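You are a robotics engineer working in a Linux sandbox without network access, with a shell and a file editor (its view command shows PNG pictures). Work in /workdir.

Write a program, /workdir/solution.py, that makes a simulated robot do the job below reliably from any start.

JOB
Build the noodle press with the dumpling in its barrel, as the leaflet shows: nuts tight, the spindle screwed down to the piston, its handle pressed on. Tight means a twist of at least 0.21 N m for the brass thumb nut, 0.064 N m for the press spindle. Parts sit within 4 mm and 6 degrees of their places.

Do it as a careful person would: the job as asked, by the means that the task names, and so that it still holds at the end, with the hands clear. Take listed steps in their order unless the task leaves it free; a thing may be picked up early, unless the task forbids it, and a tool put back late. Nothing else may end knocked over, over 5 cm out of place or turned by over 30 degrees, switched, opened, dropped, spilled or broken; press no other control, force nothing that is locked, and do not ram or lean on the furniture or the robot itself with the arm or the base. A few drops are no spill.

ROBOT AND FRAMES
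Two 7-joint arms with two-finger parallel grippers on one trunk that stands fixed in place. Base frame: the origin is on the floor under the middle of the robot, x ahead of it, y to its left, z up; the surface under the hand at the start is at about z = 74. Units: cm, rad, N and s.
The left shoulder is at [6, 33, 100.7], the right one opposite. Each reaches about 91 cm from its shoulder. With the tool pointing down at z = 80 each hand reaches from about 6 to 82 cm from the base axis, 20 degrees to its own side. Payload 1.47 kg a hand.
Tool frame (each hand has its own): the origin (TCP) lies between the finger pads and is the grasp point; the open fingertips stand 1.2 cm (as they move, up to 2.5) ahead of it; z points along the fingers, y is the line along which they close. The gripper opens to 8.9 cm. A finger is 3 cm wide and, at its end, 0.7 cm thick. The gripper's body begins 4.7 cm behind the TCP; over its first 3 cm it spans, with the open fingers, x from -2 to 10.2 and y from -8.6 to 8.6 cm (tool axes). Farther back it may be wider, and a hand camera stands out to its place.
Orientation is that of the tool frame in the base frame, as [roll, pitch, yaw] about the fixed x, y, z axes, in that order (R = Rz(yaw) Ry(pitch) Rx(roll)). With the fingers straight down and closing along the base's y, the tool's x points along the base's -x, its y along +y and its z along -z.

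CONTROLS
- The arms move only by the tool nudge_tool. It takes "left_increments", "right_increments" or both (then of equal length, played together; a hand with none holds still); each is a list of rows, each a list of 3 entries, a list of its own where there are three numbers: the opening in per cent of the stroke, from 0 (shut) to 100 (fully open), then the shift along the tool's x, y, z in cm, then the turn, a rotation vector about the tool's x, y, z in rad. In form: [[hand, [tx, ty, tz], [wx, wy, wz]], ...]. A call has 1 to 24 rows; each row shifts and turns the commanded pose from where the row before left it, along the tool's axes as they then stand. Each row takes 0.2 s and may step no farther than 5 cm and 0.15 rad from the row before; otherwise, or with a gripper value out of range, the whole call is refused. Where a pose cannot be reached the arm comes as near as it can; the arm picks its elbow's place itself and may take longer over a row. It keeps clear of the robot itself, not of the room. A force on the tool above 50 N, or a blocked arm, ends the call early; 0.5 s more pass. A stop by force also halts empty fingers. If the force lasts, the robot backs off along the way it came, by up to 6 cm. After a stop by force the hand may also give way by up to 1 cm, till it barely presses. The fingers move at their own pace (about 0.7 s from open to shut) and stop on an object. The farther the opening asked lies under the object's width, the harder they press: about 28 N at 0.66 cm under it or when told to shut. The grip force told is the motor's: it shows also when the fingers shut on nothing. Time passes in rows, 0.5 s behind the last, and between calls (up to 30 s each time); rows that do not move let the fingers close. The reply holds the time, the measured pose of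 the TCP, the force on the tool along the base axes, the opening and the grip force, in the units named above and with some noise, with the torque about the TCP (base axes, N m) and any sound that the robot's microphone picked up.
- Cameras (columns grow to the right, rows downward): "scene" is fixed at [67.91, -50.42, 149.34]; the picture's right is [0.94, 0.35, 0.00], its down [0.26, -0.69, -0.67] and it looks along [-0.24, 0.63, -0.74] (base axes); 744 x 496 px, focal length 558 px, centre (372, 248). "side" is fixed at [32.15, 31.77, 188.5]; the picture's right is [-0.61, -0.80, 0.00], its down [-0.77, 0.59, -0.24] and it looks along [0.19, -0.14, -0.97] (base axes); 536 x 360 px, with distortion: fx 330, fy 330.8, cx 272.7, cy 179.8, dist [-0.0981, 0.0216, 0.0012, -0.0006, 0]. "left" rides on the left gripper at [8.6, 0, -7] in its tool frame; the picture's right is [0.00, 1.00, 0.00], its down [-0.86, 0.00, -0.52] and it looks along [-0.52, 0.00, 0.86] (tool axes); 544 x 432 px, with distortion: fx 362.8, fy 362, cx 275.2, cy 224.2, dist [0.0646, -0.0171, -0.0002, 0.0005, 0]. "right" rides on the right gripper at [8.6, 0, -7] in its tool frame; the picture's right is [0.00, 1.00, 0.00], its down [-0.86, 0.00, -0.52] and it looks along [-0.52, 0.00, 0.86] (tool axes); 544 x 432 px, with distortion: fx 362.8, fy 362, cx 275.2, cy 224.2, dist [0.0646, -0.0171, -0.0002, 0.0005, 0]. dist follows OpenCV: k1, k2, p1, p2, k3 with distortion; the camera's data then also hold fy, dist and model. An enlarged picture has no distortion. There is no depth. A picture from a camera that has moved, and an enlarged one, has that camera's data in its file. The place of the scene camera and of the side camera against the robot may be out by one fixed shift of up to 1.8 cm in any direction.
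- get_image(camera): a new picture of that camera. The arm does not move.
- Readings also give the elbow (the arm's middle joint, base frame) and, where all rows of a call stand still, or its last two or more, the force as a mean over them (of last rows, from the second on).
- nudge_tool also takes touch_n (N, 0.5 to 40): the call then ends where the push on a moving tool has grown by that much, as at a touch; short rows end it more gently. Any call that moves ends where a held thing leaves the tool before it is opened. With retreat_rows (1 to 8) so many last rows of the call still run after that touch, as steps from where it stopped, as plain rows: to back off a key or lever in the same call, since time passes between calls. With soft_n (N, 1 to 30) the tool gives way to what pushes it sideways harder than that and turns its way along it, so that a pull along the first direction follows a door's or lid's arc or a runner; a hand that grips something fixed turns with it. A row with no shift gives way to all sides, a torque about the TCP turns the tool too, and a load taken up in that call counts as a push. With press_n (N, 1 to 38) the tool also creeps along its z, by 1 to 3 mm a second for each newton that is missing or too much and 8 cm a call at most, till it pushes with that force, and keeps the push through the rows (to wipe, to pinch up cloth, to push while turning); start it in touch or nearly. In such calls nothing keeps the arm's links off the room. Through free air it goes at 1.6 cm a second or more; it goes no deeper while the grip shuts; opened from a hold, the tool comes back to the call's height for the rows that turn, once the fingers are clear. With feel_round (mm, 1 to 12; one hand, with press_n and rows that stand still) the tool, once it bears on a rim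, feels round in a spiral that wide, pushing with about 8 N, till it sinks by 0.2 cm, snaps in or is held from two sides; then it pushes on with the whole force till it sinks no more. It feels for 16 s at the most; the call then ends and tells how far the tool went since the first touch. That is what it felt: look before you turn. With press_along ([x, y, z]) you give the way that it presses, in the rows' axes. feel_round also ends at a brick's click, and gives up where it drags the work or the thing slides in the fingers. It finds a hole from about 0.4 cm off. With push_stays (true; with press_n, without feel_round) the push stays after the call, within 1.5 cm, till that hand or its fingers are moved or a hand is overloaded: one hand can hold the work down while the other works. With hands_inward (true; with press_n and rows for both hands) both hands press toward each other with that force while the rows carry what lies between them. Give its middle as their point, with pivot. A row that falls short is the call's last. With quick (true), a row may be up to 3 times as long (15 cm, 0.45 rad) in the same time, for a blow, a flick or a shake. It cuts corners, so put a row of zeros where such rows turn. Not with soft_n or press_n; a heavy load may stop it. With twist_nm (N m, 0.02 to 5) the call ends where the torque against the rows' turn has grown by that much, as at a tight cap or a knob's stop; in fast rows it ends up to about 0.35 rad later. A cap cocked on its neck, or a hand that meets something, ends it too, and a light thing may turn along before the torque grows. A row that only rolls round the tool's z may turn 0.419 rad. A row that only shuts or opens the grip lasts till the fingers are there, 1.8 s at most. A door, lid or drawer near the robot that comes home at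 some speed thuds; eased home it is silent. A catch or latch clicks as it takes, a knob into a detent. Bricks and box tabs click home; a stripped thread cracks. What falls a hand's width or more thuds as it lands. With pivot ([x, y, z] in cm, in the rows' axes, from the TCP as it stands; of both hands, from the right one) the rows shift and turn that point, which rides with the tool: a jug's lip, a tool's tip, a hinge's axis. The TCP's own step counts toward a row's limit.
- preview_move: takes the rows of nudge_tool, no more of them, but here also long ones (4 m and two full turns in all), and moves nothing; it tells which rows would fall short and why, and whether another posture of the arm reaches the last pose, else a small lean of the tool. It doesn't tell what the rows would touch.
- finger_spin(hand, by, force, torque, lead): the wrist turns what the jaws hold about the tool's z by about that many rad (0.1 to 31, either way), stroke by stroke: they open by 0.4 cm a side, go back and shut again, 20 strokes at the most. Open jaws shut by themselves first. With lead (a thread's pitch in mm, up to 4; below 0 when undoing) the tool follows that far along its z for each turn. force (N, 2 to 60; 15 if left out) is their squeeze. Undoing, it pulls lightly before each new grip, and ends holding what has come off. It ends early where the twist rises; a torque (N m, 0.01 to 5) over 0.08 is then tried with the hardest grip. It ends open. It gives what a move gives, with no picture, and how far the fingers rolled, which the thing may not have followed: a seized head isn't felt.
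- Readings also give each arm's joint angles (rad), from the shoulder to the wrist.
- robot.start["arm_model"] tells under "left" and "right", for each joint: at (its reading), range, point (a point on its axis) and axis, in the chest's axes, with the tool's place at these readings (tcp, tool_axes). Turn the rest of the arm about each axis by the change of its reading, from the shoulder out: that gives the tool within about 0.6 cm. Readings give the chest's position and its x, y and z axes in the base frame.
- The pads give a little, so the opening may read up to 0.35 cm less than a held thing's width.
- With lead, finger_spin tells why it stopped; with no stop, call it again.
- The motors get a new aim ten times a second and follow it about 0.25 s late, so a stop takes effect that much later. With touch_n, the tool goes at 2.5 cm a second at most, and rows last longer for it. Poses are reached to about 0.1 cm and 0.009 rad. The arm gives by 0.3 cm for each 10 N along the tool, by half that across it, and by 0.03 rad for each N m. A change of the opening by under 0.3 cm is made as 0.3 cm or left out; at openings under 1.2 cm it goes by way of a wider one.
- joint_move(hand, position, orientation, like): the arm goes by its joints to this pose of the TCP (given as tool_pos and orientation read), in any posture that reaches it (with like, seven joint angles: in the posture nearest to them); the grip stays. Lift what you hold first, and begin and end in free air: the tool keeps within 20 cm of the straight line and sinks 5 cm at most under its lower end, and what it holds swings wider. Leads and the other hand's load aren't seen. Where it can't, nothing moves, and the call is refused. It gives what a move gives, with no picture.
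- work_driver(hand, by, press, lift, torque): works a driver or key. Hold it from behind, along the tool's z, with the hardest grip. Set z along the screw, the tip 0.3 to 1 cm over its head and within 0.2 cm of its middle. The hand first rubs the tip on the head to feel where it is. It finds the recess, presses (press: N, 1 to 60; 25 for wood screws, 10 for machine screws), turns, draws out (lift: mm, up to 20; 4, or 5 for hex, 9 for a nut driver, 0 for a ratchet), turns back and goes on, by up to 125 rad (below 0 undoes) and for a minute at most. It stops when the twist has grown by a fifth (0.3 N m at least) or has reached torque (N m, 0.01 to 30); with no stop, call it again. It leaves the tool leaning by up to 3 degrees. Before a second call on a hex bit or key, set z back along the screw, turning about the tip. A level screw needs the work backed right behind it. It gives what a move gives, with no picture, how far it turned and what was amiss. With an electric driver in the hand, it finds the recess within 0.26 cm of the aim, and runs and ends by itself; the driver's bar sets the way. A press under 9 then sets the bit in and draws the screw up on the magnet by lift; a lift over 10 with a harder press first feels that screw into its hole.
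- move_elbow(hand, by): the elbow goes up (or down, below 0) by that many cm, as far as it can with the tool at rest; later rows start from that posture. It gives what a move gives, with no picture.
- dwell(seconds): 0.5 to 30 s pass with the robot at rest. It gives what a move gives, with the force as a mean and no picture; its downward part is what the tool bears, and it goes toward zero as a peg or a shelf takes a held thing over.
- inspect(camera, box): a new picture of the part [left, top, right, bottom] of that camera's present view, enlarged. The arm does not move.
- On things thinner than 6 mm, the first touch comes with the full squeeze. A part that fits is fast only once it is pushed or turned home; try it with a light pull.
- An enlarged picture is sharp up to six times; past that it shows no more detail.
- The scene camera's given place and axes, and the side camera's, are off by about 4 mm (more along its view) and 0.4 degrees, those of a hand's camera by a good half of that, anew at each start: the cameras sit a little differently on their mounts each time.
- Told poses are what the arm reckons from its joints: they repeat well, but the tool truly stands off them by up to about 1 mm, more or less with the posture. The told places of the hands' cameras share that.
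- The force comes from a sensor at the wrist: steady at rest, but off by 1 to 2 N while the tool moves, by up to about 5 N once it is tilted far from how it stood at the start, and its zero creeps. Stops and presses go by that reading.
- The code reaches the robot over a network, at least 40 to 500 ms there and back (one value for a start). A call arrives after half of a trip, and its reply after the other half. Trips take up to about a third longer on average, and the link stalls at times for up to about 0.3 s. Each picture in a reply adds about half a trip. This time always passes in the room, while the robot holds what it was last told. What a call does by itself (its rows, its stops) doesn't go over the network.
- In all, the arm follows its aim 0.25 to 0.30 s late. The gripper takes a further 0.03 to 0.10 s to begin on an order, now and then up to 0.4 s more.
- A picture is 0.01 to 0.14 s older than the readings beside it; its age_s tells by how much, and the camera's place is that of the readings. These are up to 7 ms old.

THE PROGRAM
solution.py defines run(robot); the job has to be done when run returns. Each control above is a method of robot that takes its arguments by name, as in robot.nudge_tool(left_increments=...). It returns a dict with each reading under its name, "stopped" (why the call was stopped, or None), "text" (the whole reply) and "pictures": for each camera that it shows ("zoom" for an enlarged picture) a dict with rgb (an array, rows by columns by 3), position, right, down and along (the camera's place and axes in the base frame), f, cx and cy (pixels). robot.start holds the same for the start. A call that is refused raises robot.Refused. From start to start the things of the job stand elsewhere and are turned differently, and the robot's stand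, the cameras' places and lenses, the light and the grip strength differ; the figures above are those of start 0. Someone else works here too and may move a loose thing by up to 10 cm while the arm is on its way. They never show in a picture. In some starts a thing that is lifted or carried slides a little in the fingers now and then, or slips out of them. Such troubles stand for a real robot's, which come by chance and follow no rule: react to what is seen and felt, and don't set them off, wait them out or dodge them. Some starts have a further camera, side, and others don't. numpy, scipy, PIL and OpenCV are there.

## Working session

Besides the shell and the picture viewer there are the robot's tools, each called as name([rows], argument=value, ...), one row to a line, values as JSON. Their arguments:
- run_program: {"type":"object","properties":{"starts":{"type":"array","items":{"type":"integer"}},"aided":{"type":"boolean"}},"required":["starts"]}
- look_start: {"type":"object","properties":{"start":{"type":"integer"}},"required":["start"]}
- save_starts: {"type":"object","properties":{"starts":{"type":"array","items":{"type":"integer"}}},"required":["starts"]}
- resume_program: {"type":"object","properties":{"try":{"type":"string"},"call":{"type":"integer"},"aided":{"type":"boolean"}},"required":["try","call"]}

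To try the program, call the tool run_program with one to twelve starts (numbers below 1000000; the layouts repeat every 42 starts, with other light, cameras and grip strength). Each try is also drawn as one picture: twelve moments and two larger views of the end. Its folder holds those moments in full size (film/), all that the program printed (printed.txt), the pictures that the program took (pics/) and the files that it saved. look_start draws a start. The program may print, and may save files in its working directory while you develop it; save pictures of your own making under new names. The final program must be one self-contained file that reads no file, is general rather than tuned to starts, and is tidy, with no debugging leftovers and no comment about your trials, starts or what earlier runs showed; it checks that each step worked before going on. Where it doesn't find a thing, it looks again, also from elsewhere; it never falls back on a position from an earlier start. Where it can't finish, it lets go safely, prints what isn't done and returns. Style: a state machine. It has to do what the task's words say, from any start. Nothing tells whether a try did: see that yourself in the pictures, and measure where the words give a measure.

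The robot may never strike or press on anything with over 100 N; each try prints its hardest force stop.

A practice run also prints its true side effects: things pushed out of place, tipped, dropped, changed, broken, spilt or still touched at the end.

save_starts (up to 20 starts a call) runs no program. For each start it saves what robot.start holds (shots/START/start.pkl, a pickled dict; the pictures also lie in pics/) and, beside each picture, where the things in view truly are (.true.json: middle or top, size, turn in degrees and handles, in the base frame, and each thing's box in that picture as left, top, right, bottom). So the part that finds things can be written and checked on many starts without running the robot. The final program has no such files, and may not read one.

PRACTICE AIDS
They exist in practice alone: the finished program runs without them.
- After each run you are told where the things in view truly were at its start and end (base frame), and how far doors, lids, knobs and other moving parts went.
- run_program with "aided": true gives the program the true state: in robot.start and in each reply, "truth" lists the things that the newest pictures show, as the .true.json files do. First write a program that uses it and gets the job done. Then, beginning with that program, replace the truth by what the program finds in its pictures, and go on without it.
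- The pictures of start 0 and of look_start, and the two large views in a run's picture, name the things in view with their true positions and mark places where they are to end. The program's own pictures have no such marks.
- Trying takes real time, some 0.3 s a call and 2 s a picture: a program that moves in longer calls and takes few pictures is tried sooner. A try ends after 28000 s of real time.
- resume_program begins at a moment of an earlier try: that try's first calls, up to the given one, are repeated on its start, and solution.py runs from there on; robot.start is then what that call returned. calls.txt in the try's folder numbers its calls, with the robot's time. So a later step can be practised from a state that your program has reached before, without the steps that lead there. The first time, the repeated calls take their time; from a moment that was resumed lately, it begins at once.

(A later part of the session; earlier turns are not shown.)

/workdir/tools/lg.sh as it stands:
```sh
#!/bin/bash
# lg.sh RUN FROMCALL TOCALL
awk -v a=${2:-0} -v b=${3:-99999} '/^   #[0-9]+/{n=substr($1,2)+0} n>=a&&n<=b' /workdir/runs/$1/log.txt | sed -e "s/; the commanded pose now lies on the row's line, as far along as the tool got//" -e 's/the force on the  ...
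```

run_program(starts=[96,97,98,99,100,101,102,103,104,105,106,107])

```text
start 96: the program ran to its end; ended at 1329 s after 680 calls; force stops 0; side effects: none; picture: runs/052_start96/film.png
truly, at the start (base frame, cm): cast iron press foot middle [51.2, 15.0, 75.6], turned -90.0 degrees; catch dish middle [40.2, 37.7, 75.2], turned -91.0 degrees; three-cornered plate middle [42.0, 58.1, 74.8], turned -91.0 degrees; three-armed yoke middle [57.5, 57.8, 75.4], turned -91.0 degrees; press leg middle [62.2, -3.5, 84.4], turned -90.0 degrees; brass sleeve middle [52.7, -3.5, 79.1], turned -90.0 degrees; press leg middle [62.2, -11.0, 84.4], turned -90.0 degrees; brass sleeve middle [52.7, -11.0, 79.1], turned -90.0 degrees; press leg middle [62.2, -18.5, 84.4], turned -90.0 degrees; brass sleeve middle [52.7, -18.5, 79.1], turned -90.0 degrees; holed die cup middle [51.2, 36.4, 75.6], turned -91.0 degrees; press barrel middle [52.7, -28.0, 77.5], turned -90.0 degrees; rice dumpling middle [38.7, -28.0, 76.1], turned -90.0 degrees; press piston middle [44.2, -18.5, 77.0], turned -90.0 degrees; brass thumb nut middle [37.2, -3.5, 75.1], turned -90.0 degrees; brass thumb nut middle [37.2, -11.0, 75.1], turned -90.0 degrees
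truly, at the end (base frame, cm): cast iron press foot middle [51.2, 15.0, 75.6], turned -90.0 degrees; catch dish middle [51.2, 15.1, 76.2], turned -92.0 degrees; three-cornered plate middle [53.0, 15.1, 83.6], turned -90.0 degrees; three-armed yoke middle [53.0, 15.0, 94.5], turned -90.0 degrees; press leg middle [58.4, 15.0, 85.4], turned -92.0 degrees; brass sleeve middle [58.4, 15.0, 88.7], turned -59.0 degrees; press leg middle [47.6, 21.2, 85.4], turned -152.0 degrees; brass sleeve middle [47.6, 21.2, 88.7], turned -59.0 degrees; press leg middle [47.6, 8.8, 85.4], turned -32.0 degrees; brass sleeve middle [47.6, 8.8, 88.7], turned -60.0 degrees; holed die cup middle [51.3, 15.0, 84.4], turned 149.0 degrees; press barrel middle [51.3, 15.1, 86.7], turned -60.0 degrees; rice dumpling middle [51.2, 15.0, 85.3], turned -82.0 degrees; press piston middle [51.3, 15.1, 89.6], turned -45.0 degrees; brass thumb nut middle [58.4, 15.0, 95.0], turned -111.0 degrees; brass thumb nut middle [47.6, 21.2, 95.0], turned -171.0 degrees
  long seat sleeve (call 252)
  (call 607, ALIGN)
handle: the left hand fell short: stopped in row 1 (left hand): the held thing left the tool; the commanded pose is now the measured one
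  (call 667, SEAT)
handle: it does not go in
The noodle press is built.
clock 1329.2 calls 680 left to do 0

start 97: the program ran to its end; ended at 1170 s after 616 calls; force stops 0; side effects: none; picture: runs/052_start97/film.png
truly, at the start (base frame, cm): cast iron press foot middle [55.5, 24.9, 75.6], turned -87.0 degrees; catch dish middle [44.7, 46.6, 75.2], turned -92.0 degrees; three-cornered plate middle [46.8, 67.0, 74.8], turned -92.0 degrees; three-armed yoke middle [62.3, 66.4, 75.4], turned -92.0 degrees; press leg middle [67.2, 6.5, 84.4], turned -90.0 degrees; brass sleeve middle [57.7, 6.5, 79.1], turned -90.0 degrees; press leg middle [67.2, -1.0, 84.4], turned -90.0 degrees; brass sleeve middle [57.7, -1.0, 79.1], turned -90.0 degrees; press leg middle [67.2, -8.5, 84.4], turned -90.0 degrees; brass sleeve middle [57.7, -8.5, 79.1], turned -90.0 degrees; holed die cup middle [55.7, 45.1, 75.6], turned -92.0 degrees; press barrel middle [57.7, -18.0, 77.5], turned -90.0 degrees; rice dumpling middle [43.7, -18.0, 76.1], turned -90.0 degrees; press piston middle [49.2, -8.5, 77.0], turned -90.0 degrees; brass thumb nut middle [42.2, 6.5, 75.1], turned -90.0 degrees; brass thumb nut middle [42.2, -1.0, 75.1], turned -90.0 degrees
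truly, at the end (base frame, cm): cast iron press foot middle [55.6, 24.9, 75.6], turned -87.0 degrees; catch dish middle [55.6, 25.0, 76.2], turned -72.0 degrees; three-cornered plate middle [57.3, 25.0, 83.6], turned -88.0 degrees; three-armed yoke middle [57.4, 25.0, 94.5], turned -88.0 degrees; press leg middle [62.7, 25.3, 85.4], turned -89.0 degrees; brass sleeve middle [62.8, 25.2, 88.7], turned -57.0 degrees; press leg middle [51.7, 31.0, 85.4], turned 31.0 degrees; brass sleeve middle [51.7, 31.0, 88.7], turned -41.0 degrees; press leg middle [52.3, 18.6, 85.4], turned -27.0 degrees; brass sleeve middle [52.2, 18.6, 88.7], turned -57.0 degrees; holed die cup middle [55.6, 24.9, 84.4], turned 154.0 degrees; press barrel middle [55.7, 24.9, 86.7], turned 77.0 degrees; rice dumpling middle [55.6, 24.9, 85.3], turned -79.0 degrees; press piston middle [55.7, 24.9, 89.6], turned -43.0 degrees; brass thumb nut middle [62.7, 25.3, 95.0], turned -108.0 degrees; brass thumb nut middle [51.7, 31.0, 95.0], turned -110.0 degrees
  long seat barrel (call 169)
  long seat piston (call 213)
  long seat sleeve (call 257)
The noodle press is built.
clock 1170.3 calls 616 left to do 0

start 98: the program ran to its end; ended at 1202 s after 444 calls; force stops 0; side effects: none; picture: runs/052_start98/film.png
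truly, at the start (base frame, cm): cast iron press foot middle [56.2, 15.0, 75.6], turned -90.0 degrees; catch dish middle [45.7, 35.0, 75.2], turned -90.0 degrees; three-cornered plate middle [47.0, 55.5, 74.8], turned -90.0 degrees; three-armed yoke middle [62.5, 55.5, 75.4], turned -90.0 degrees; press leg middle [67.2, -3.5, 84.4], turned -90.0 degrees; brass sleeve middle [57.7, -3.5, 79.1], turned -90.0 degrees; press leg middle [67.2, -11.0, 84.4], turned -90.0 degrees; brass sleeve middle [57.7, -11.0, 79.1], turned -90.0 degrees; press leg middle [67.2, -18.5, 84.4], turned -90.0 degrees; brass sleeve middle [57.7, -18.5, 79.1], turned -90.0 degrees; holed die cup middle [56.7, 34.0, 75.6], turned -90.0 degrees; press barrel middle [57.7, -28.0, 77.5], turned -90.0 degrees; rice dumpling middle [43.7, -28.0, 76.1], turned -90.0 degrees; press piston middle [49.2, -18.5, 77.0], turned -90.0 degrees; brass thumb nut middle [42.2, -3.5, 75.1], turned -90.0 degrees; brass thumb nut middle [42.2, -11.0, 75.1], turned -90.0 degrees
truly, at the end (base frame, cm): cast iron press foot middle [56.1, 15.4, 75.6], turned -91.0 degrees; catch dish middle [56.2, 15.3, 76.2], turned -74.0 degrees; three-cornered plate middle [47.0, 55.5, 74.8], turned -90.0 degrees; three-armed yoke middle [62.5, 55.5, 75.4], turned -90.0 degrees; press leg middle [63.3, 15.3, 85.4], turned -90.0 degrees; brass sleeve middle [64.9, -4.2, 79.1], turned 90.0 degrees; press leg middle [74.5, -11.5, 84.4], turned -89.0 degrees; brass sleeve middle [64.9, -11.7, 79.1], turned -36.0 degrees; press leg middle [74.6, -19.0, 84.4], turned -89.0 degrees; brass sleeve middle [65.1, -19.1, 79.1], turned 70.0 degrees; holed die cup middle [56.7, 34.0, 75.6], turned -90.0 degrees; press barrel middle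 [68.6, -25.0, 77.5], turned -74.0 degrees; rice dumpling middle [54.9, -23.5, 76.1], turned -42.0 degrees; press piston middle [55.6, -15.6, 77.0], turned -70.0 degrees; brass thumb nut middle [61.2, -5.3, 75.1], turned 135.0 degrees; brass thumb nut middle [54.9, -7.6, 75.1], turned 175.0 degrees
  long seat leg (call 80)
  (call 94, ALIGN)
leg: the right hand fell short: stopped in row 5 (right hand): the held thing left the tool; the commanded pose is now the measured one
  (call 140, SEARCH)
leg: it is nowhere to be seen
  (call 195, SEARCH)
leg: it is nowhere to be seen
  (call 255, SEARCH)
leg: it is nowhere to be seen
  (call 302, SEARCH)
leg: it is nowhere to be seen
  (call 349, SEARCH)
leg: it is nowhere to be seen
  (call 396, SEARCH)
leg: it is nowhere to be seen
  (call 443, SEARCH)
leg: it is nowhere to be seen
Not done: leg, leg, plate, cup, barrel, dumpling, piston, sleeve, sleeve, sleeve, yoke, nut, nut, nut, spindle, handle
clock 1201.5 calls 444 left to do 16

start 99: the program ran to its end; ended at 1323 s after 627 calls; force stops 0; side effects: none; picture: runs/052_start99/film.png
truly, at the start (base frame, cm): cast iron press foot middle [61.2, 15.0, 75.6], turned -89.0 degrees; catch dish middle [50.6, 36.9, 75.2], turned -90.0 degrees; three-cornered plate middle [51.8, 57.4, 74.8], turned -90.0 degrees; three-armed yoke middle [67.3, 57.4, 75.4], turned -90.0 degrees; press leg middle [72.2, -3.5, 84.4], turned -90.0 degrees; brass sleeve middle [62.7, -3.5, 79.1], turned -90.0 degrees; press leg middle [72.2, -11.0, 84.4], turned -90.0 degrees; brass sleeve middle [62.7, -11.0, 79.1], turned -90.0 degrees; press leg middle [72.2, -18.5, 84.4], turned -90.0 degrees; brass sleeve middle [62.7, -18.5, 79.1], turned -90.0 degrees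; holed die cup middle [61.6, 35.9, 75.6], turned -90.0 degrees; press barrel middle [62.7, -28.0, 77.5], turned -90.0 degrees; rice dumpling middle [48.7, -28.0, 76.1], turned -90.0 degrees; press piston middle [54.2, -18.5, 77.0], turned -90.0 degrees; brass thumb nut middle [47.2, -3.5, 75.1], turned -90.0 degrees; brass thumb nut middle [47.2, -11.0, 75.1], turned -90.0 degrees
truly, at the end (base frame, cm): cast iron press foot middle [61.2, 15.1, 75.6], turned -90.0 degrees; catch dish middle [61.2, 15.0, 76.2], turned -72.0 degrees; three-cornered plate middle [63.0, 15.1, 83.6], turned -90.0 degrees; three-armed yoke middle [63.0, 15.1, 94.5], turned -89.0 degrees; press leg middle [68.4, 15.1, 85.4], turned -92.0 degrees; brass sleeve middle [68.4, 15.2, 88.7], turned -48.0 degrees; press leg middle [57.5, 21.3, 85.4], turned 29.0 degrees; brass sleeve middle [57.5, 21.3, 88.7], turned -28.0 degrees; press leg middle [57.6, 8.8, 85.4], turned -32.0 degrees; brass sleeve middle [57.6, 8.9, 88.7], turned 2.0 degrees; holed die cup middle [61.2, 15.1, 84.4], turned 135.0 degrees; press barrel middle [61.3, 15.0, 86.7], turned 15.0 degrees; rice dumpling middle [61.4, 15.0, 85.3], turned -104.0 degrees; press piston middle [61.2, 15.1, 89.6], turned -135.0 degrees; brass thumb nut middle [68.4, 15.1, 95.0], turned -111.0 degrees; brass thumb nut middle [57.5, 21.3, 95.0], turned -123.0 degrees
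  long seat handle (call 622)
The noodle press is built.
clock 1322.8 calls 627 left to do 0

start 100: the program ran to its end; ended at 1432 s after 717 calls; force stops 0; side effects: none; picture: runs/052_start100/film.png
truly, at the start (base frame, cm): cast iron press foot middle [59.1, 20.2, 75.6], turned -91.0 degrees; catch dish middle [50.7, 40.0, 75.2], turned -90.0 degrees; three-cornered plate middle [52.0, 60.5, 74.8], turned -90.0 degrees; three-armed yoke middle [67.5, 60.5, 75.4], turned -90.0 degrees; press leg middle [72.2, 1.5, 84.4], turned -90.0 degrees; brass sleeve middle [62.7, 1.5, 79.1], turned -90.0 degrees; press leg middle [72.2, -6.0, 84.4], turned -90.0 degrees; brass sleeve middle [62.7, -6.0, 79.1], turned -90.0 degrees; press leg middle [72.2, -13.5, 84.4], turned -90.0 degrees; brass sleeve middle [62.7, -13.5, 79.1], turned -90.0 degrees; holed die cup middle [61.7, 39.0, 75.6], turned -90.0 degrees; press barrel middle [62.7, -23.0, 77.5], turned -90.0 degrees; rice dumpling middle [48.7, -23.0, 76.1], turned -90.0 degrees; press piston middle [54.2, -13.5, 77.0], turned -90.0 degrees; brass thumb nut middle [47.2, 1.5, 75.1], turned -90.0 degrees; brass thumb nut middle [47.2, -6.0, 75.1], turned -90.0 degrees
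truly, at the end (base frame, cm): cast iron press foot middle [59.1, 20.2, 75.6], turned -91.0 degrees; catch dish middle [59.1, 20.2, 76.2], turned -75.0 degrees; three-cornered plate middle [58.1, 18.6, 83.6], turned 149.0 degrees; three-armed yoke middle [60.9, 20.2, 94.5], turned -92.0 degrees; press leg middle [66.3, 20.0, 85.4], turned -93.0 degrees; brass sleeve middle [66.3, 20.0, 88.7], turned -60.0 degrees; press leg middle [55.6, 26.5, 85.4], turned 27.0 degrees; brass sleeve middle [55.7, 26.5, 88.7], turned -44.0 degrees; press leg middle [55.3, 14.0, 85.4], turned -33.0 degrees; brass sleeve middle [55.3, 14.0, 88.7], turned -91.0 degrees; holed die cup middle [59.1, 20.1, 84.4], turned 149.0 degrees; press barrel middle [59.2, 20.1, 86.7], turned -113.0 degrees; rice dumpling middle [59.1, 20.2, 85.3], turned -81.0 degrees; press piston middle [59.2, 20.1, 89.6], turned -46.0 degrees; brass thumb nut middle [66.3, 20.0, 95.0], turned -116.0 degrees; brass thumb nut middle [55.6, 26.5, 95.0], turned -115.0 degrees
  (call 118, ALIGN)
plate: the left hand fell short: stopped in row 9 (left hand): the held thing left the tool; the commanded pose is now the measured one
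  long seat cup (call 194)
  (call 224, ALIGN)
barrel: the left hand fell short: stopped in row 3 (left hand): the held thing left the tool; the commanded pose is now the measured one
  long seat barrel (call 256)
  (call 624, GRASP)
spindle: it is not in the fingers
The noodle press is built.
clock 1431.6 calls 717 left to do 0

start 101: the program ran to its end; ended at 1655 s after 717 calls; force stops 0; side effects: none; picture: runs/052_start101/film.png
truly, at the start (base frame, cm): cast iron press foot middle [55.6, 10.1, 75.6], turned -87.0 degrees; catch dish middle [44.7, 31.9, 75.2], turned -93.0 degrees; three-cornered plate middle [47.1, 52.3, 74.8], turned -93.0 degrees; three-armed yoke middle [62.6, 51.4, 75.4], turned -93.0 degrees; press leg middle [67.2, -8.5, 84.4], turned -90.0 degrees; brass sleeve middle [57.7, -8.5, 79.1], turned -90.0 degrees; press leg middle [67.2, -16.0, 84.4], turned -90.0 degrees; brass sleeve middle [57.7, -16.0, 79.1], turned -90.0 degrees; press leg middle [67.2, -23.5, 84.4], turned -90.0 degrees; brass sleeve middle [57.7, -23.5, 79.1], turned -90.0 degrees; holed die cup middle [55.6, 30.3, 75.6], turned -93.0 degrees; press barrel middle [57.7, -33.0, 77.5], turned -90.0 degrees; rice dumpling middle [43.7, -33.0, 76.1], turned -90.0 degrees; press piston middle [49.2, -23.5, 77.0], turned -90.0 degrees; brass thumb nut middle [42.2, -8.5, 75.1], turned -90.0 degrees; brass thumb nut middle [42.2, -16.0, 75.1], turned -90.0 degrees
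truly, at the end (base frame, cm): cast iron press foot middle [55.7, 10.1, 75.6], turned -87.0 degrees; catch dish middle [55.7, 10.1, 76.2], turned -91.0 degrees; three-cornered plate middle [57.5, 10.2, 83.6], turned -87.0 degrees; three-armed yoke middle [57.5, 10.2, 94.5], turned -87.0 degrees; press leg middle [62.8, 10.5, 85.4], turned 1.0 degrees; brass sleeve middle [62.9, 10.4, 88.7], turned -66.0 degrees; press leg middle [51.8, 16.2, 85.4], turned -149.0 degrees; brass sleeve middle [51.7, 16.2, 88.7], turned -100.0 degrees; press leg middle [52.4, 3.7, 85.4], turned -29.0 degrees; brass sleeve middle [52.3, 3.7, 88.7], turned -73.0 degrees; holed die cup middle [55.7, 10.2, 84.4], turned 150.0 degrees; press barrel middle [55.7, 10.2, 86.7], turned 3.0 degrees; rice dumpling middle [55.7, 10.2, 85.3], turned -128.0 degrees; press piston middle [55.7, 10.2, 89.6], turned 135.0 degrees; brass thumb nut middle [62.8, 10.5, 95.0], turned -98.0 degrees; brass thumb nut middle [51.8, 16.2, 95.0], turned -165.0 degrees
  (call 225, ALIGN)
piston: the left hand fell short: stopped in row 8 (left hand): the held thing left the tool; the commanded pose is now the measured one
  long seat nut (call 551)
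  (call 683, GRASP)
handle: it is not in the fingers
The noodle press is built.
clock 1654.9 calls 717 left to do 0

start 102: the program ran to its end; ended at 1050 s after 431 calls; force stops 0; side effects: none; picture: runs/052_start102/film.png
truly, at the start (base frame, cm): cast iron press foot middle [61.2, 20.0, 75.6], turned -90.0 degrees; catch dish middle [50.0, 39.3, 75.2], turned -90.0 degrees; three-cornered plate middle [51.3, 59.8, 74.8], turned -90.0 degrees; three-armed yoke middle [66.8, 59.8, 75.4], turned -90.0 degrees; press leg middle [72.2, 1.5, 84.4], turned -90.0 degrees; brass sleeve middle [62.7, 1.5, 79.1], turned -90.0 degrees; press leg middle [72.2, -6.0, 84.4], turned -90.0 degrees; brass sleeve middle [62.7, -6.0, 79.1], turned -90.0 degrees; press leg middle [72.2, -13.5, 84.4], turned -90.0 degrees; brass sleeve middle [62.7, -13.5, 79.1], turned -90.0 degrees; holed die cup middle [61.0, 38.3, 75.6], turned -90.0 degrees; press barrel middle [62.7, -23.0, 77.5], turned -90.0 degrees; rice dumpling middle [48.7, -23.0, 76.1], turned -90.0 degrees; press piston middle [54.2, -13.5, 77.0], turned -90.0 degrees; brass thumb nut middle [47.2, 1.5, 75.1], turned -90.0 degrees; brass thumb nut middle [47.2, -6.0, 75.1], turned -90.0 degrees
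truly, at the end (base frame, cm): cast iron press foot middle [61.2, 20.8, 75.6], turned -92.0 degrees; catch dish middle [60.9, 20.8, 76.2], turned -75.0 degrees; three-cornered plate middle [51.3, 59.8, 74.8], turned -90.0 degrees; three-armed yoke middle [66.8, 59.8, 75.4], turned -90.0 degrees; press leg middle [71.3, 33.1, 75.8], turned 171.0 degrees; brass sleeve middle [62.7, 1.5, 79.1], turned -90.0 degrees; press leg middle [56.4, 26.4, 86.5], turned 28.0 degrees; brass sleeve middle [62.7, -6.0, 79.1], turned -90.0 degrees; press leg middle [72.2, -13.5, 84.4], turned -90.0 degrees; brass sleeve middle [62.7, -13.5, 79.1], turned -90.0 degrees; holed die cup middle [61.0, 38.3, 75.6], turned -90.0 degrees; press barrel middle [62.7, -23.0, 77.5], turned -90.0 degrees; rice dumpling middle [48.7, -23.0, 76.1], turned -90.0 degrees; press piston middle [54.2, -13.5, 77.0], turned -90.0 degrees; brass thumb nut middle [47.2, 1.5, 75.1], turned -90.0 degrees; brass thumb nut middle [47.2, -6.0, 75.1], turned -90.0 degrees
  (call 87, CHECK)
leg: it is not in its place
  (call 137, GRASP)
leg: it is not in the fingers
  (call 192, REACH)
leg: it is not where it was
  (call 240, SEARCH)
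leg: it is nowhere to be seen
  (call 290, SEARCH)
leg: it is nowhere to be seen
  (call 332, SEARCH)
leg: it is nowhere to be seen
  (call 386, GRASP)
leg: it is not in the fingers
  (call 430, SEARCH)
leg: it is nowhere to be seen
Not done: leg, leg, plate, cup, barrel, dumpling, piston, sleeve, sleeve, sleeve, yoke, nut, nut, nut, spindle, handle
clock 1050.3 calls 431 left to do 16

start 103: the program ran to its end; ended at 1275 s after 626 calls; force stops 0; side effects: none; picture: runs/052_start103/film.png
truly, at the start (base frame, cm): cast iron press foot middle [45.4, 24.6, 75.6], turned -90.0 degrees; catch dish middle [35.7, 45.0, 75.2], turned -90.0 degrees; three-cornered plate middle [37.0, 65.5, 74.8], turned -90.0 degrees; three-armed yoke middle [52.5, 65.5, 75.4], turned -90.0 degrees; press leg middle [57.2, 6.5, 84.4], turned -90.0 degrees; brass sleeve middle [47.7, 6.5, 79.1], turned -90.0 degrees; press leg middle [57.2, -1.0, 84.4], turned -90.0 degrees; brass sleeve middle [47.7, -1.0, 79.1], turned -90.0 degrees; press leg middle [57.2, -8.5, 84.4], turned -90.0 degrees; brass sleeve middle [47.7, -8.5, 79.1], turned -90.0 degrees; holed die cup middle [46.7, 44.0, 75.6], turned -90.0 degrees; press barrel middle [47.7, -18.0, 77.5], turned -90.0 degrees; rice dumpling middle [33.7, -18.0, 76.1], turned -90.0 degrees; press piston middle [39.2, -8.5, 77.0], turned -90.0 degrees; brass thumb nut middle [32.2, 6.5, 75.1], turned -90.0 degrees; brass thumb nut middle [32.2, -1.0, 75.1], turned -90.0 degrees
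truly, at the end (base frame, cm): cast iron press foot middle [45.4, 24.6, 75.6], turned -90.0 degrees; catch dish middle [45.4, 24.5, 76.2], turned -77.0 degrees; three-cornered plate middle [47.2, 24.5, 83.6], turned -91.0 degrees; three-armed yoke middle [47.2, 24.6, 94.5], turned -90.0 degrees; press leg middle [52.6, 24.5, 85.4], turned -2.0 degrees; brass sleeve middle [52.6, 24.5, 88.7], turned -65.0 degrees; press leg middle [41.9, 30.9, 85.4], turned -63.0 degrees; brass sleeve middle [41.8, 30.9, 88.7], turned -44.0 degrees; press leg middle [41.8, 18.4, 85.4], turned -33.0 degrees; brass sleeve middle [41.8, 18.3, 88.7], turned -74.0 degrees; holed die cup middle [45.4, 24.5, 84.4], turned 134.0 degrees; press barrel middle [45.4, 24.5, 86.7], turned -106.0 degrees; rice dumpling middle [45.3, 24.5, 85.3], turned -81.0 degrees; press piston middle [45.4, 24.5, 89.6], turned -45.0 degrees; brass thumb nut middle [52.6, 24.5, 95.0], turned -130.0 degrees; brass thumb nut middle [41.9, 30.9, 95.0], turned -115.0 degrees
  long seat cup (call 152)
  long seat piston (call 216)
  long seat sleeve (call 278)
The noodle press is built.
clock 1274.8 calls 626 left to do 0

start 104: the program ran to its end; ended at 1332 s after 620 calls; force stops 0; side effects: none; picture: runs/052_start104/film.png
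truly, at the start (base frame, cm): cast iron press foot middle [48.7, 20.3, 75.6], turned -88.0 degrees; catch dish middle [40.7, 40.0, 75.2], turned -90.0 degrees; three-cornered plate middle [42.0, 60.5, 74.8], turned -90.0 degrees; three-armed yoke middle [57.5, 60.5, 75.4], turned -90.0 degrees; press leg middle [62.2, 1.5, 84.4], turned -90.0 degrees; brass sleeve middle [52.7, 1.5, 79.1], turned -90.0 degrees; press leg middle [62.2, -6.0, 84.4], turned -90.0 degrees; brass sleeve middle [52.7, -6.0, 79.1], turned -90.0 degrees; press leg middle [62.2, -13.5, 84.4], turned -90.0 degrees; brass sleeve middle [52.7, -13.5, 79.1], turned -90.0 degrees; holed die cup middle [51.7, 39.0, 75.6], turned -90.0 degrees; press barrel middle [52.7, -23.0, 77.5], turned -90.0 degrees; rice dumpling middle [38.7, -23.0, 76.1], turned -90.0 degrees; press piston middle [44.2, -13.5, 77.0], turned -90.0 degrees; brass thumb nut middle [37.2, 1.5, 75.1], turned -90.0 degrees; brass thumb nut middle [37.2, -6.0, 75.1], turned -90.0 degrees
truly, at the end (base frame, cm): cast iron press foot middle [48.7, 20.3, 75.6], turned -88.0 degrees; catch dish middle [48.8, 20.5, 76.2], turned -72.0 degrees; three-cornered plate middle [50.6, 20.3, 83.6], turned -88.0 degrees; three-armed yoke middle [50.5, 20.4, 94.5], turned -88.0 degrees; press leg middle [55.9, 20.6, 85.4], turned -90.0 degrees; brass sleeve middle [55.9, 20.6, 88.7], turned -57.0 degrees; press leg middle [44.9, 26.4, 85.4], turned -60.0 degrees; brass sleeve middle [44.9, 26.4, 88.7], turned -57.0 degrees; press leg middle [45.4, 13.9, 85.4], turned -30.0 degrees; brass sleeve middle [45.4, 13.9, 88.7], turned -72.0 degrees; holed die cup middle [48.8, 20.4, 84.4], turned 153.0 degrees; press barrel middle [48.8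, 20.4, 86.7], turned -104.0 degrees; rice dumpling middle [48.7, 20.4, 85.3], turned -80.0 degrees; press piston middle [48.8, 20.4, 89.6], turned -43.0 degrees; brass thumb nut middle [55.9, 20.6, 95.0], turned -109.0 degrees; brass thumb nut middle [44.9, 26.4, 95.0], turned -169.0 degrees
  long seat cup (call 151)
  long seat piston (call 215)
The noodle press is built.
clock 1331.7 calls 620 left to do 0

start 105: the program ran to its end; ended at 1352 s after 640 calls; force stops 0; side effects: none; picture: runs/052_start105/film.png
truly, at the start (base frame, cm): cast iron press foot middle [51.2, 15.0, 75.6], turned -90.0 degrees; catch dish middle [41.3, 34.8, 75.2], turned -89.0 degrees; three-cornered plate middle [42.3, 55.4, 74.8], turned -89.0 degrees; three-armed yoke middle [57.8, 55.5, 75.4], turned -89.0 degrees; press leg middle [62.2, -3.5, 84.4], turned -90.0 degrees; brass sleeve middle [52.7, -3.5, 79.1], turned -90.0 degrees; press leg middle [62.2, -11.0, 84.4], turned -90.0 degrees; brass sleeve middle [52.7, -11.0, 79.1], turned -90.0 degrees; press leg middle [62.2, -18.5, 84.4], turned -90.0 degrees; brass sleeve middle [52.7, -18.5, 79.1], turned -90.0 degrees; holed die cup middle [52.3, 34.0, 75.6], turned -89.0 degrees; press barrel middle [52.7, -28.0, 77.5], turned -90.0 degrees; rice dumpling middle [38.7, -28.0, 76.1], turned -90.0 degrees; press piston middle [44.2, -18.5, 77.0], turned -90.0 degrees; brass thumb nut middle [37.2, -3.5, 75.1], turned -90.0 degrees; brass thumb nut middle [37.2, -11.0, 75.1], turned -90.0 degrees
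truly, at the end (base frame, cm): cast iron press foot middle [51.2, 15.0, 75.6], turned -90.0 degrees; catch dish middle [51.2, 15.1, 76.2], turned -87.0 degrees; three-cornered plate middle [53.0, 15.0, 83.6], turned -90.0 degrees; three-armed yoke middle [53.0, 15.0, 94.5], turned -90.0 degrees; press leg middle [58.4, 15.0, 85.4], turned -92.0 degrees; brass sleeve middle [58.4, 14.9, 88.7], turned -59.0 degrees; press leg middle [47.6, 21.2, 85.4], turned -152.0 degrees; brass sleeve middle [47.6, 21.2, 88.7], turned -57.0 degrees; press leg middle [47.6, 8.8, 85.4], turned -32.0 degrees; brass sleeve middle [47.6, 8.8, 88.7], turned -61.0 degrees; holed die cup middle [51.2, 15.0, 84.4], turned -90.0 degrees; press barrel middle [51.3, 15.0, 86.7], turned -61.0 degrees; rice dumpling middle [51.4, 14.9, 85.3], turned -82.0 degrees; press piston middle [51.4, 15.0, 89.6], turned -46.0 degrees; brass thumb nut middle [58.4, 15.0, 95.0], turned -111.0 degrees; brass thumb nut middle [47.6, 21.2, 95.0], turned -171.0 degrees
  long seat sleeve (call 256)
  long seat handle (call 624)
The noodle press is built.
clock 1352.0 calls 640 left to do 0

start 106: the program ran to its end; ended at 1210 s after 617 calls; force stops 0; side effects: none; picture: runs/052_start106/film.png
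truly, at the start (base frame, cm): cast iron press foot middle [56.2, 15.0, 75.6], turned -90.0 degrees; catch dish middle [45.5, 36.4, 75.2], turned -90.0 degrees; three-cornered plate middle [46.6, 56.9, 74.8], turned -90.0 degrees; three-armed yoke middle [62.1, 57.0, 75.4], turned -90.0 degrees; press leg middle [67.2, -3.5, 84.4], turned -90.0 degrees; brass sleeve middle [57.7, -3.5, 79.1], turned -90.0 degrees; press leg middle [67.2, -11.0, 84.4], turned -90.0 degrees; brass sleeve middle [57.7, -11.0, 79.1], turned -90.0 degrees; press leg middle [67.2, -18.5, 84.4], turned -90.0 degrees; brass sleeve middle [57.7, -18.5, 79.1], turned -90.0 degrees; holed die cup middle [56.5, 35.4, 75.6], turned -90.0 degrees; press barrel middle [57.7, -28.0, 77.5], turned -90.0 degrees; rice dumpling middle [43.7, -28.0, 76.1], turned -90.0 degrees; press piston middle [49.2, -18.5, 77.0], turned -90.0 degrees; brass thumb nut middle [42.2, -3.5, 75.1], turned -90.0 degrees; brass thumb nut middle [42.2, -11.0, 75.1], turned -90.0 degrees
truly, at the end (base frame, cm): cast iron press foot middle [56.2, 15.0, 75.6], turned -90.0 degrees; catch dish middle [56.2, 14.9, 76.2], turned -75.0 degrees; three-cornered plate middle [58.0, 15.0, 83.6], turned -90.0 degrees; three-armed yoke middle [58.0, 15.0, 94.5], turned -90.0 degrees; press leg middle [63.4, 15.0, 85.4], turned -92.0 degrees; brass sleeve middle [63.4, 14.9, 88.7], turned -60.0 degrees; press leg middle [52.7, 21.2, 85.4], turned 29.0 degrees; brass sleeve middle [52.7, 21.3, 88.7], turned -60.0 degrees; press leg middle [52.6, 8.8, 85.4], turned -32.0 degrees; brass sleeve middle [52.6, 8.8, 88.7], turned -62.0 degrees; holed die cup middle [56.3, 15.0, 84.4], turned 150.0 degrees; press barrel middle [56.4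, 15.0, 86.7], turned 14.0 degrees; rice dumpling middle [56.5, 15.1, 85.3], turned -151.0 degrees; press piston middle [56.4, 14.9, 89.6], turned -45.0 degrees; brass thumb nut middle [63.4, 15.0, 95.0], turned -111.0 degrees; brass thumb nut middle [52.7, 21.2, 95.0], turned -120.0 degrees
  long seat sleeve (call 252)
  long seat nut (call 472)
The noodle press is built.
clock 1210.0 calls 617 left to do 0

start 107: the program ran to its end; ended at 1245 s after 632 calls; force stops 0; side effects: none; picture: runs/052_start107/film.png
truly, at the start (base frame, cm): cast iron press foot middle [61.3, 15.2, 75.6], turned -91.0 degrees; catch dish middle [51.5, 35.0, 75.2], turned -88.0 degrees; three-cornered plate middle [52.0, 55.5, 74.8], turned -88.0 degrees; three-armed yoke middle [67.4, 56.1, 75.4], turned -88.0 degrees; press leg middle [71.3, -3.3, 84.4], turned -87.0 degrees; brass sleeve middle [61.8, -3.8, 79.1], turned -87.0 degrees; press leg middle [71.7, -10.8, 84.4], turned -87.0 degrees; brass sleeve middle [62.3, -11.3, 79.1], turned -87.0 degrees; press leg middle [72.2, -18.3, 84.4], turned -87.0 degrees; brass sleeve middle [62.7, -18.8, 79.1], turned -87.0 degrees; holed die cup middle [62.5, 34.4, 75.6], turned -88.0 degrees; press barrel middle [63.2, -28.3, 77.5], turned -87.0 degrees; rice dumpling middle [49.2, -29.1, 76.1], turned -87.0 degrees; press piston middle [54.2, -19.3, 77.0], turned -87.0 degrees; brass thumb nut middle [46.4, -4.7, 75.1], turned -87.0 degrees; brass thumb nut middle [46.8, -12.2, 75.1], turned -87.0 degrees
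truly, at the end (base frame, cm): cast iron press foot middle [61.3, 15.2, 75.6], turned -91.0 degrees; catch dish middle [61.3, 15.3, 76.2], turned -72.0 degrees; three-cornered plate middle [63.1, 15.1, 83.6], turned -91.0 degrees; three-armed yoke middle [63.1, 15.2, 94.5], turned -91.0 degrees; press leg middle [68.5, 15.1, 85.4], turned -92.0 degrees; brass sleeve middle [68.5, 15.1, 88.7], turned -26.0 degrees; press leg middle [57.7, 21.5, 85.4], turned 27.0 degrees; brass sleeve middle [57.7, 21.4, 88.7], turned -25.0 degrees; press leg middle [57.6, 9.0, 85.4], turned -33.0 degrees; brass sleeve middle [57.6, 9.0, 88.7], turned 4.0 degrees; holed die cup middle [61.4, 15.2, 84.4], turned -89.0 degrees; press barrel middle [61.4, 15.2, 86.7], turned 17.0 degrees; rice dumpling middle [61.4, 15.1, 85.3], turned -101.0 degrees; press piston middle [61.4, 15.2, 89.6], turned -133.0 degrees; brass thumb nut middle [68.5, 15.1, 95.0], turned -109.0 degrees; brass thumb nut middle [57.7, 21.5, 95.0], turned -170.0 degrees
  long seat cup (call 158)
The noodle press is built.
clock 1245.3 calls 632 left to do 0
```

```bash
cd /workdir; bash tools/lg.sh 052_start98 60 100 | cut -c1-250; echo ======; bash tools/lg.sh 052_start102 48 92 | cut -c1-250
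```

```text
 track leg d[0.02 -0.06 -0.02] r[-0.23 -0.47 -0.01] -> [63.45 14.85 78.13] yaw -0.0 like 0.67
 track foot+ d[-0.02 -0.01 -0.] r[0. 0. 0.01] -> [56.26 14.96 74.] yaw -0.0 like 0.76
SEAT leg call 60 t 155 
 #61 [157.3] L nudge 2 {touch_n: 7} p[63.13 15.18 94.32] f[0.2 0. -1.4] t[0. 0.04 0.] w0.8 g27.7 q[0.05 1.85 -0.27] 
 #62 [160.7] L nudge 16 {touch_n: 5} p[63.21 15.09 93.63] f[0.7 0. -0.3] t[-0.09 0.02 -0.02] w0.8 g27.6 q[0.05 1.85 -0.27] stopped in row 13 : TOUCH
 #63 [162.4] L nudge 2 {touch_n: 7} p[63.18 15.15 94.28] f[0.3 0. -1.7] t[0. 0.04 0.] w0.8 g27.6 q[0.05 1.84 -0.27] 
 #64 [165.8] L nudge 15 {touch_n: 5} p[63.14 15.16 93.64] f[0.4 -0.4 0.2] t[-0.07 0.05 -0.01] w0.8 g28.0 q[0.06 1.86 -0.28] stopped in row 12 : TOUCH
 #65 [167.4] L nudge 2 {touch_n: 7} p[62.95 15.24 94.28] f[0.3 0. -1.5] t[0. 0.05 0.] w0.8 g27.6 q[0.05 1.85 -0.27] 
 #66 [170.8] L nudge 15 {touch_n: 5} p[63.01 15.18 93.61] f[0.5 -0.4 0.5] t[-0.06 0.02 -0.01] w0.8 g28.0 q[0.06 1.86 -0.27] stopped in row 12 : TOUCH
 #67 [172.5] L nudge 2 {touch_n: 7} p[63.12 15.34 94.26] f[0.3 0. -1.7] t[0. 0.04 0.01] w0.8 g27.5 q[0.06 1.85 -0.28] 
 #68 [175.4] L nudge 15 {touch_n: 5} p[63.18 15.31 93.88] f[0.5 -0.1 0.1] t[-0.03 0.01 0.] w0.8 g27.7 q[0.06 1.85 -0.28] stopped in row 10 : TOUCH
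 #69 [177.0] L nudge 2 {touch_n: 7} p[62.94 15.07 94.36] f[0.3 0.1 -1.5] t[-0.01 0.05 0.] w0.8 g28.0 q[0.06 1.85 -0.27] 
 #70 [180.4] L nudge 16 {touch_n: 5} p[62.94 15.11 93.62] f[0.5 0.4 0.5] t[0.05 0.01 -0.01] w0.8 g28.0 q[0.06 1.86 -0.27] stopped in row 12 : TOUCH
 #71 [182.1] L nudge 2 {touch_n: 7} p[62.95 15.24 94.33] f[0.4 0.2 -1.6] t[-0.02 0.05 0.] w0.8 g27.9 q[0.06 1.85 -0.27] 
 #72 [185.6] L nudge 16 {touch_n: 5} p[63.03 15.18 93.63] f[0.4 -0.1 0.3] t[-0.04 0.03 -0.01] w0.8 g28.0 q[0.06 1.86 -0.27] stopped in row 13 : TOUCH
 #73 [187.3] L nudge 2 {touch_n: 7} p[63.08 15.11 94.28] f[0.2 0.1 -1.2] t[-0.01 0.05 0.01] w0.8 g28.0 q[0.06 1.85 -0.27] 
 #74 [190.6] L nudge 15 {touch_n: 5} p[63.14 15.11 93.62] f[0.4 -0.1 0.3] t[0. 0.03 -0.01] w0.8 g28.2 q[0.06 1.86 -0.27] stopped in row 12 : TOUCH
 #75 [192.3] L nudge 2 {touch_n: 7} p[63.06 15.18 94.3] f[0.3 0. -1.8] t[-0.01 0.03 0.01] w0.8 g27.9 q[0.04 1.85 -0.18] 
 #76 [195.5] L nudge 15 {touch_n: 5} p[63.07 15.15 93.66] f[0.6 -0.2 0.3] t[-0.04 0.03 0.] w0.8 g28.2 q[0.05 1.86 -0.18] stopped in row 11 : TOUCH
 #77 [197.1] L nudge 2 {touch_n: 7} p[63.03 15.19 94.27] f[0.3 0.1 -1.4] t[-0.01 0.05 0.] w0.8 g27.9 q[0.08 1.84 -0.36] 
 #78 [201.1] L nudge 15 {touch_n: 5} p[63.11 15.16 92.92] f[0.2 -0.1 -0.4] t[0.02 0.07 0.] w0.8 g27.4 q[0.08 1.86 -0.36] 
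 #79 [204.4] L nudge 16 {touch_n: 4} p[63.15 15.12 92.2] f[0.7 -0.4 0.4] t[0.01 0.05 0.01] w0.8 g28.1 q[0.08 1.87 -0.36] stopped in row 12 : TOUCH
 #80 [206.5] L nudge 6 p[63.13 15.05 92.2] f[1.2 -0.9 3.] t[-0.1 -0.02 0.02] w0.8 g27.6 q[0.07 1.88 -0.28] 
 gap 0.09
RELEASE leg call 80 t 206 
 #81 [209.9] L nudge 6 p[61.16 16.28 100.39] f[0.5 -0.2 -0.1] t[0.03 0.07 0.01] w5.53 g0.1 q[0.07 1.83 -0.29] 
CHECK leg call 81 t 210 
 #83 [212.8] L nudge 6 p[60.07 15.96 109.44] f[0.4 -0.1 0.] t[0.02 0.06 0.01] w5.53 g0.1 q[0.07 1.98 -0.01] 
 track foot+ d[-0. -0.01 -0.] r[0. 0. -0.02] -> [56.25 14.94 74.] yaw -0.1 like 0.74
 track leg d[-0.03 -0. 0.12] r[0. 0.18 0.] -> [63.43 14.93 75.62] yaw -0.1 like 0.64
CHOOSE leg call 84 t 213 
REACH leg call 84 t 213 right lean 15 facing 300->300 
 #85 [215.9] R nudge 1 p[44.01 -58.92 110.] f[-0.3 0.2 0.1] t[-0.02 -0.05 -0.01] w5.47 g0.0 q[-0.42 1.72 0.02] 
 #86 [219.7] L nudge 14 p[43.82 58.96 110.2] f[0.2 0.2 0.3] t[-0.03 0.03 0.01] w5.53 g0.1 q[-0.37 1.72 0.02] 
 #87 [223.8] R nudge 16 p[65.96 -8.81 102.37] f[0. 0.4 -0.1] t[-0.08 0. 0.] w5.47 g0.0 q[0.08 1. 1.56] 
 track leg d[-0.06 -0.03 0.] r[0. 0. 0.] -> [67.21 -11.05 74.5] yaw 0.0 like 0.53
 #89 [226.2] R nudge 3 p[65.96 -8.95 99.46] f[-0.4 0.2 0.3] t[-0.02 -0.05 0.01] w5.47 g0.1 q[0.07 1.11 1.59] 
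 track leg d[0. 0.02 0.] r[0. 0. 0.] -> [67.21 -11.03 74.5] yaw 0.0 like 0.48
GRASP leg call 90 t 226 
 #91 [231.6] R nudge 19 {touch_n: 7} p[67.11 -10.75 91.01] f[-0.2 0.3 0.1] t[-0.05 -0.03 0.01] w5.47 g0.1 q[0.06 1.3 1.61] 
 #92 [233.2] R nudge 1 p[67.11 -10.77 91.] f[-0.2 0.3 0.1] t[-0.06 -0.03 0.] w0.8 g28.3 q[0.06 1.3 1.61] 
 #93 [235.1] R nudge 5 p[67.15 -10.78 94.55] f[-0.2 0.1 -1.3] t[0. -0.02 -0.01] w0.8 g28.3 q[0.06 1.23 1.58] 
ALIGN leg call 93 t 235 
 #94 [236.9] R nudge 18 p[65.26 -6.15 99.47] f[-0.4 0.1 0.4] t[-0.02 -0.05 0.] w0.0 g18.3 q[0.12 1.22 1.34] stopped in row 5 : the held thing left the tool
TROUBLE the right hand fell short: stopped in row 5 : the held thing left the tool
RECOVER leg call 94 t 237 
SEARCH leg call 94 t 237 
 #95 [238.6] R nudge 1 p[65.26 -6.14 99.48] f[-0.1 0.4 0.3] t[-0.06 -0.02 -0.01] w8.88 g0.1 q[0.12 1.22 1.34] 
 #96 [243.2] R nudge 18 p[61. -13.69 104.96] f[-0.6 0.2 -0.3] t[0. -0.08 -0.06] w8.88 g0.1 q[0.25 1.97 -1.28] 
 #98 [246.9] R nudge 11 p[56.98 -4.74 105.06] f[-0.7 0.3 0.6] t[-0.03 -0.03 -0.03] w8.88 g0.0 q[0.7 1.97 1.3] 
 #100 [250.1] R nudge 8 p[62.52 -7.59 104.02] f[-0.4 0.3 0.4] t[-0.06 -0.02 -0.03] w8.88 g0.0 q[0.69 1.89 0.12] 
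======
 #48 [128.8] L nudge 18 p[70.13 2.72 102.33] f[0.1 0.5 -0.2] t[-0.08 0.01 -0.02] w5.49 g0.0 q[0.3 1.01 -0.] 
 track leg d[-0.07 -0.01 0.] r[0. 0. 0.] -> [72.21 1.48 74.5] yaw 0.0 like 0.65
 #50 [130.8] L nudge 3 p[70.06 2.72 99.34] f[0.5 0.1 -0.2] t[-0.02 0.06 -0.01] w5.49 g0.0 q[0.3 1.13 0.] 
 track leg d[-0.04 -0.04 0.] r[0. 0. 0.] -> [72.17 1.44 74.5] yaw 0.0 like 0.66
GRASP leg call 51 t 131 
 #52 [136.0] L nudge 19 {touch_n: 7} p[71.97 1.61 91.03] f[0.5 0.2 0.] t[-0.03 0.08 -0.01] w5.49 g0.0 q[0.27 1.13 0.02] 
 #53 [137.4] L nudge 1 p[71.98 1.6 91.08] f[0.4 0.2 -0.1] t[-0.02 0.05 -0.01] w0.81 g28.1 q[0.27 1.13 0.02] 
 #54 [139.2] L nudge 5 p[71.89 1.57 94.59] f[0.8 0. -2.] t[-0.01 0.1 -0.01] w0.81 g27.7 q[0.28 1.07 0.01] 
ALIGN leg call 54 t 139 
 #55 [142.0] L nudge 9 p[69.62 22.74 99.23] f[0.7 0.2 -2.1] t[-0.05 0.09 -0.02] w0.81 g28.2 q[0.29 1.51 -0.36] 
 track leg d[0.14 -0.19 0.02] r[-0.2 -0.41 -0.] -> [69.85 22.47 82.67] yaw -0.0 like 0.74
 track foot+ d[0.05 0.01 -0.] r[0. 0. -0.1] -> [61.18 19.95 74.] yaw 0.1 like 0.83
 #57 [148.1] L nudge 22 {touch_n: 7} p[68.14 20.18 94.71] f[0.5 0.1 -1.9] t[-0.02 0.07 -0.01] w0.81 g28.1 q[0.33 1.66 -0.3] 
 track leg d[-0.09 0.09 -0.04] r[0.03 -0.19 0.] -> [68.38 19.91 78.12] yaw 0.1 like 0.69
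SEAT leg call 58 t 148 
 #59 [149.9] L nudge 2 {touch_n: 7} p[68.14 20.21 94.34] f[0.7 0.2 -1.8] t[-0.03 0.11 -0.02] w0.81 g28.1 q[0.33 1.68 -0.3] 
 #60 [153.9] L nudge 16 {touch_n: 5} p[68.09 20.22 92.79] f[0.6 0. -1.7] t[-0.08 0.06 -0.01] w0.81 g27.5 q[0.32 1.7 -0.3] 
 #61 [157.1] L nudge 15 {touch_n: 4} p[68.06 20.19 92.09] f[0.5 0. 0.1] t[-0.03 0.05 -0.01] w0.81 g28.0 q[0.32 1.71 -0.3] stopped in row 12 : TOUCH
 #62 [159.1] L nudge 6 p[68.07 20.19 92.09] f[0. -0.2 3.7] t[-0.05 0.13 -0.01] w0.81 g28.4 q[0.3 1.72 -0.22] 
 gap -0.00
RELEASE leg call 62 t 159 
 #63 [162.3] L nudge 6 p[65.91 21.27 100.25] f[0.8 -0.1 -0.7] t[0. 0.1 -0.01] w5.49 g0.0 q[0.32 1.69 -0.27] 
CHECK leg call 63 t 162 
 #65 [164.7] L nudge 6 p[64.99 20.57 109.47] f[1.2 0. 0.] t[0. 0.14 -0.02] w5.49 g0.1 q[0.3 1.83 0.02] 
 track foot+ d[0.01 0.02 -0.] r[0. 0. -0.14] -> [61.19 19.96 74.] yaw -0.1 like 0.79
 track leg d[-0.02 0. 0.17] r[0.06 0.2 0.] -> [68.36 19.96 75.67] yaw -0.1 like 0.76
CHOOSE leg call 66 t 165 
REACH leg call 66 t 165 left lean 30 facing 300->300 
 #67 [167.2] L nudge 1 p[65. 20.57 109.44] f[0.9 0.1 -0.4] t[-0.03 0.08 -0.02] w5.49 g0.1 q[0.3 1.83 0.02] 
 #68 [170.0] L nudge 9 p[69.95 -1.83 101.63] f[0.5 0.1 0.] t[-0.03 0.06 -0.04] w5.49 g0.1 q[0.5 1.27 -0.61] 
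 track leg d[-0.02 -0.01 0.] r[0. 0. 0.] -> [72.22 -6.02 74.5] yaw 0.0 like 0.80
 #70 [172.1] L nudge 3 p[69.75 -1.82 98.65] f[0.7 0.7 -0.1] t[-0.11 0.09 -0.07] w5.49 g0.1 q[0.5 1.35 -0.63] 
 track leg d[-0.01 -0.01 0.] r[0. 0. 0.] -> [72.21 -6.03 74.5] yaw 0.0 like 0.77
GRASP leg call 71 t 172 
 #72 [177.3] L nudge 19 {touch_n: 7} p[72.02 -5.58 91.23] f[1.2 0.4 0.3] t[-0.04 0.17 -0.09] w5.49 g0.0 q[0.45 1.2 -0.6] 
 #73 [178.7] L nudge 1 p[72. -5.6 91.2] f[0.9 0.6 0.] t[-0.1 0.12 -0.07] w0.81 g27.8 q[0.45 1.2 -0.6] 
 #74 [180.5] L nudge 5 p[71.97 -5.6 94.74] f[0.9 0.3 -1.7] t[-0.05 0.12 -0.07] w0.81 g28.1 q[0.45 1.16 -0.59] 
ALIGN leg call 74 t 180 
 #75 [185.0] L nudge 18 p[51.95 28.81 99.48] f[0.6 -0.9 -2.] t[0.14 0.05 0.07] w0.81 g27.4 q[0.01 2.2 1.66] 
 track leg d[-0.07 -0.07 -0.03] r[-0.14 0.16 0.] -> [52.13 29.24 82.75] yaw 120.3 like 0.64
 track foot+ d[0.01 0.02 -0.] r[0. 0. 0.01] -> [61.19 19.98 74.] yaw -0.1 like 0.82
 #77 [191.4] L nudge 24 {touch_n: 7} p[57.48 25.84 97.04] f[0. -1. -2.6] t[0.18 -0.04 0.04] w0.81 g28.5 q[0.02 2.01 1.7] 
 #78 [193.5] L nudge 6 {touch_n: 7} p[57.52 25.87 94.84] f[0.1 -1. -2.1] t[0.16 0. 0.06] w0.81 g28.4 q[0.02 2.04 1.74] 
 track leg d[0.05 -0.02 0.02] r[-0.15 0.05 -0.] -> [57.82 26.18 78.14] yaw 120.2 like 0.59
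SEAT leg call 79 t 194 
 #80 [195.2] L nudge 2 {touch_n: 7} p[57.37 25.87 94.42] f[0.1 -0.8 -2.3] t[0.15 -0.01 0.05] w0.81 g27.9 q[0.01 2.05 1.73] 
 #81 [199.2] L nudge 16 {touch_n: 5} p[57.34 25.87 92.86] f[0.4 -0.8 -2.] t[0.14 0.03 0.06] w0.81 g28.2 q[0.01 2.07 1.76] 
 #82 [202.0] L nudge 14 {touch_n: 4} p[57.35 25.83 92.22] f[0. -0.8 -0.4] t[0.15 0. 0.05] w0.81 g28.0 q[0.01 2.08 1.77] stopped in row 10 : TOUCH
 #83 [204.0] L nudge 6 p[57.36 25.76 92.23] f[0.3 -1.4 2.6] t[0.23 0. 0.08] w0.81 g28.1 q[0.01 2.05 1.81] 
 gap 0.02
RELEASE leg call 83 t 204 
 #84 [207.2] L nudge 6 p[55.33 21.97 99.58] f[0.2 -0.8 -1.1] t[0.19 -0.02 0.05] w5.52 g0.1 q[0.07 1.95 1.77] 
CHECK leg call 84 t 207 
 #86 [209.5] L nudge 5 p[59.17 21.32 109.61] f[0.4 -1.3 -0.8] t[0.23 0.02 0.06] w5.52 g0.1 q[0.06 1.45 1.74] 
 track foot+ d[-0.23 0.72 -0.] r[0. 0. 4.86] -> [60.96 20.7 74.] yaw 4.8 like 0.52
 jump foot [-0.23 0.72 -0.] in CHECK (call 87)
 track leg d[0.32 0.35 -0.15] r[3.24 -4. -0.01] -> [57.17 26.96 75.35] yaw 124.8 like 0.44
TROUBLE it is not in its place
RECOVER leg call 87 t 210 
SEARCH leg call 87 t 210 
 #88 [212.5] L nudge 1 p[59.15 21.33 109.57] f[0.2 -1.2 -1.] t[0.22 0. 0.05] w8.87 g0.1 q[0.06 1.45 1.74] 
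 #89 [214.5] L nudge 6 p[60.48 33.59 105.13] f[0. 0. -0.4] t[0.02 -0.01 0.] w8.87 g0.0 q[-0.05 1.62 1.19] 
 #91 [219.7] L nudge 20 p[58.55 18.98 105.24] f[0.2 0.3 0.4] t[-0.04 0.04 0.] w8.87 g0.0 q[0.14 1.63 -1.18] 
```

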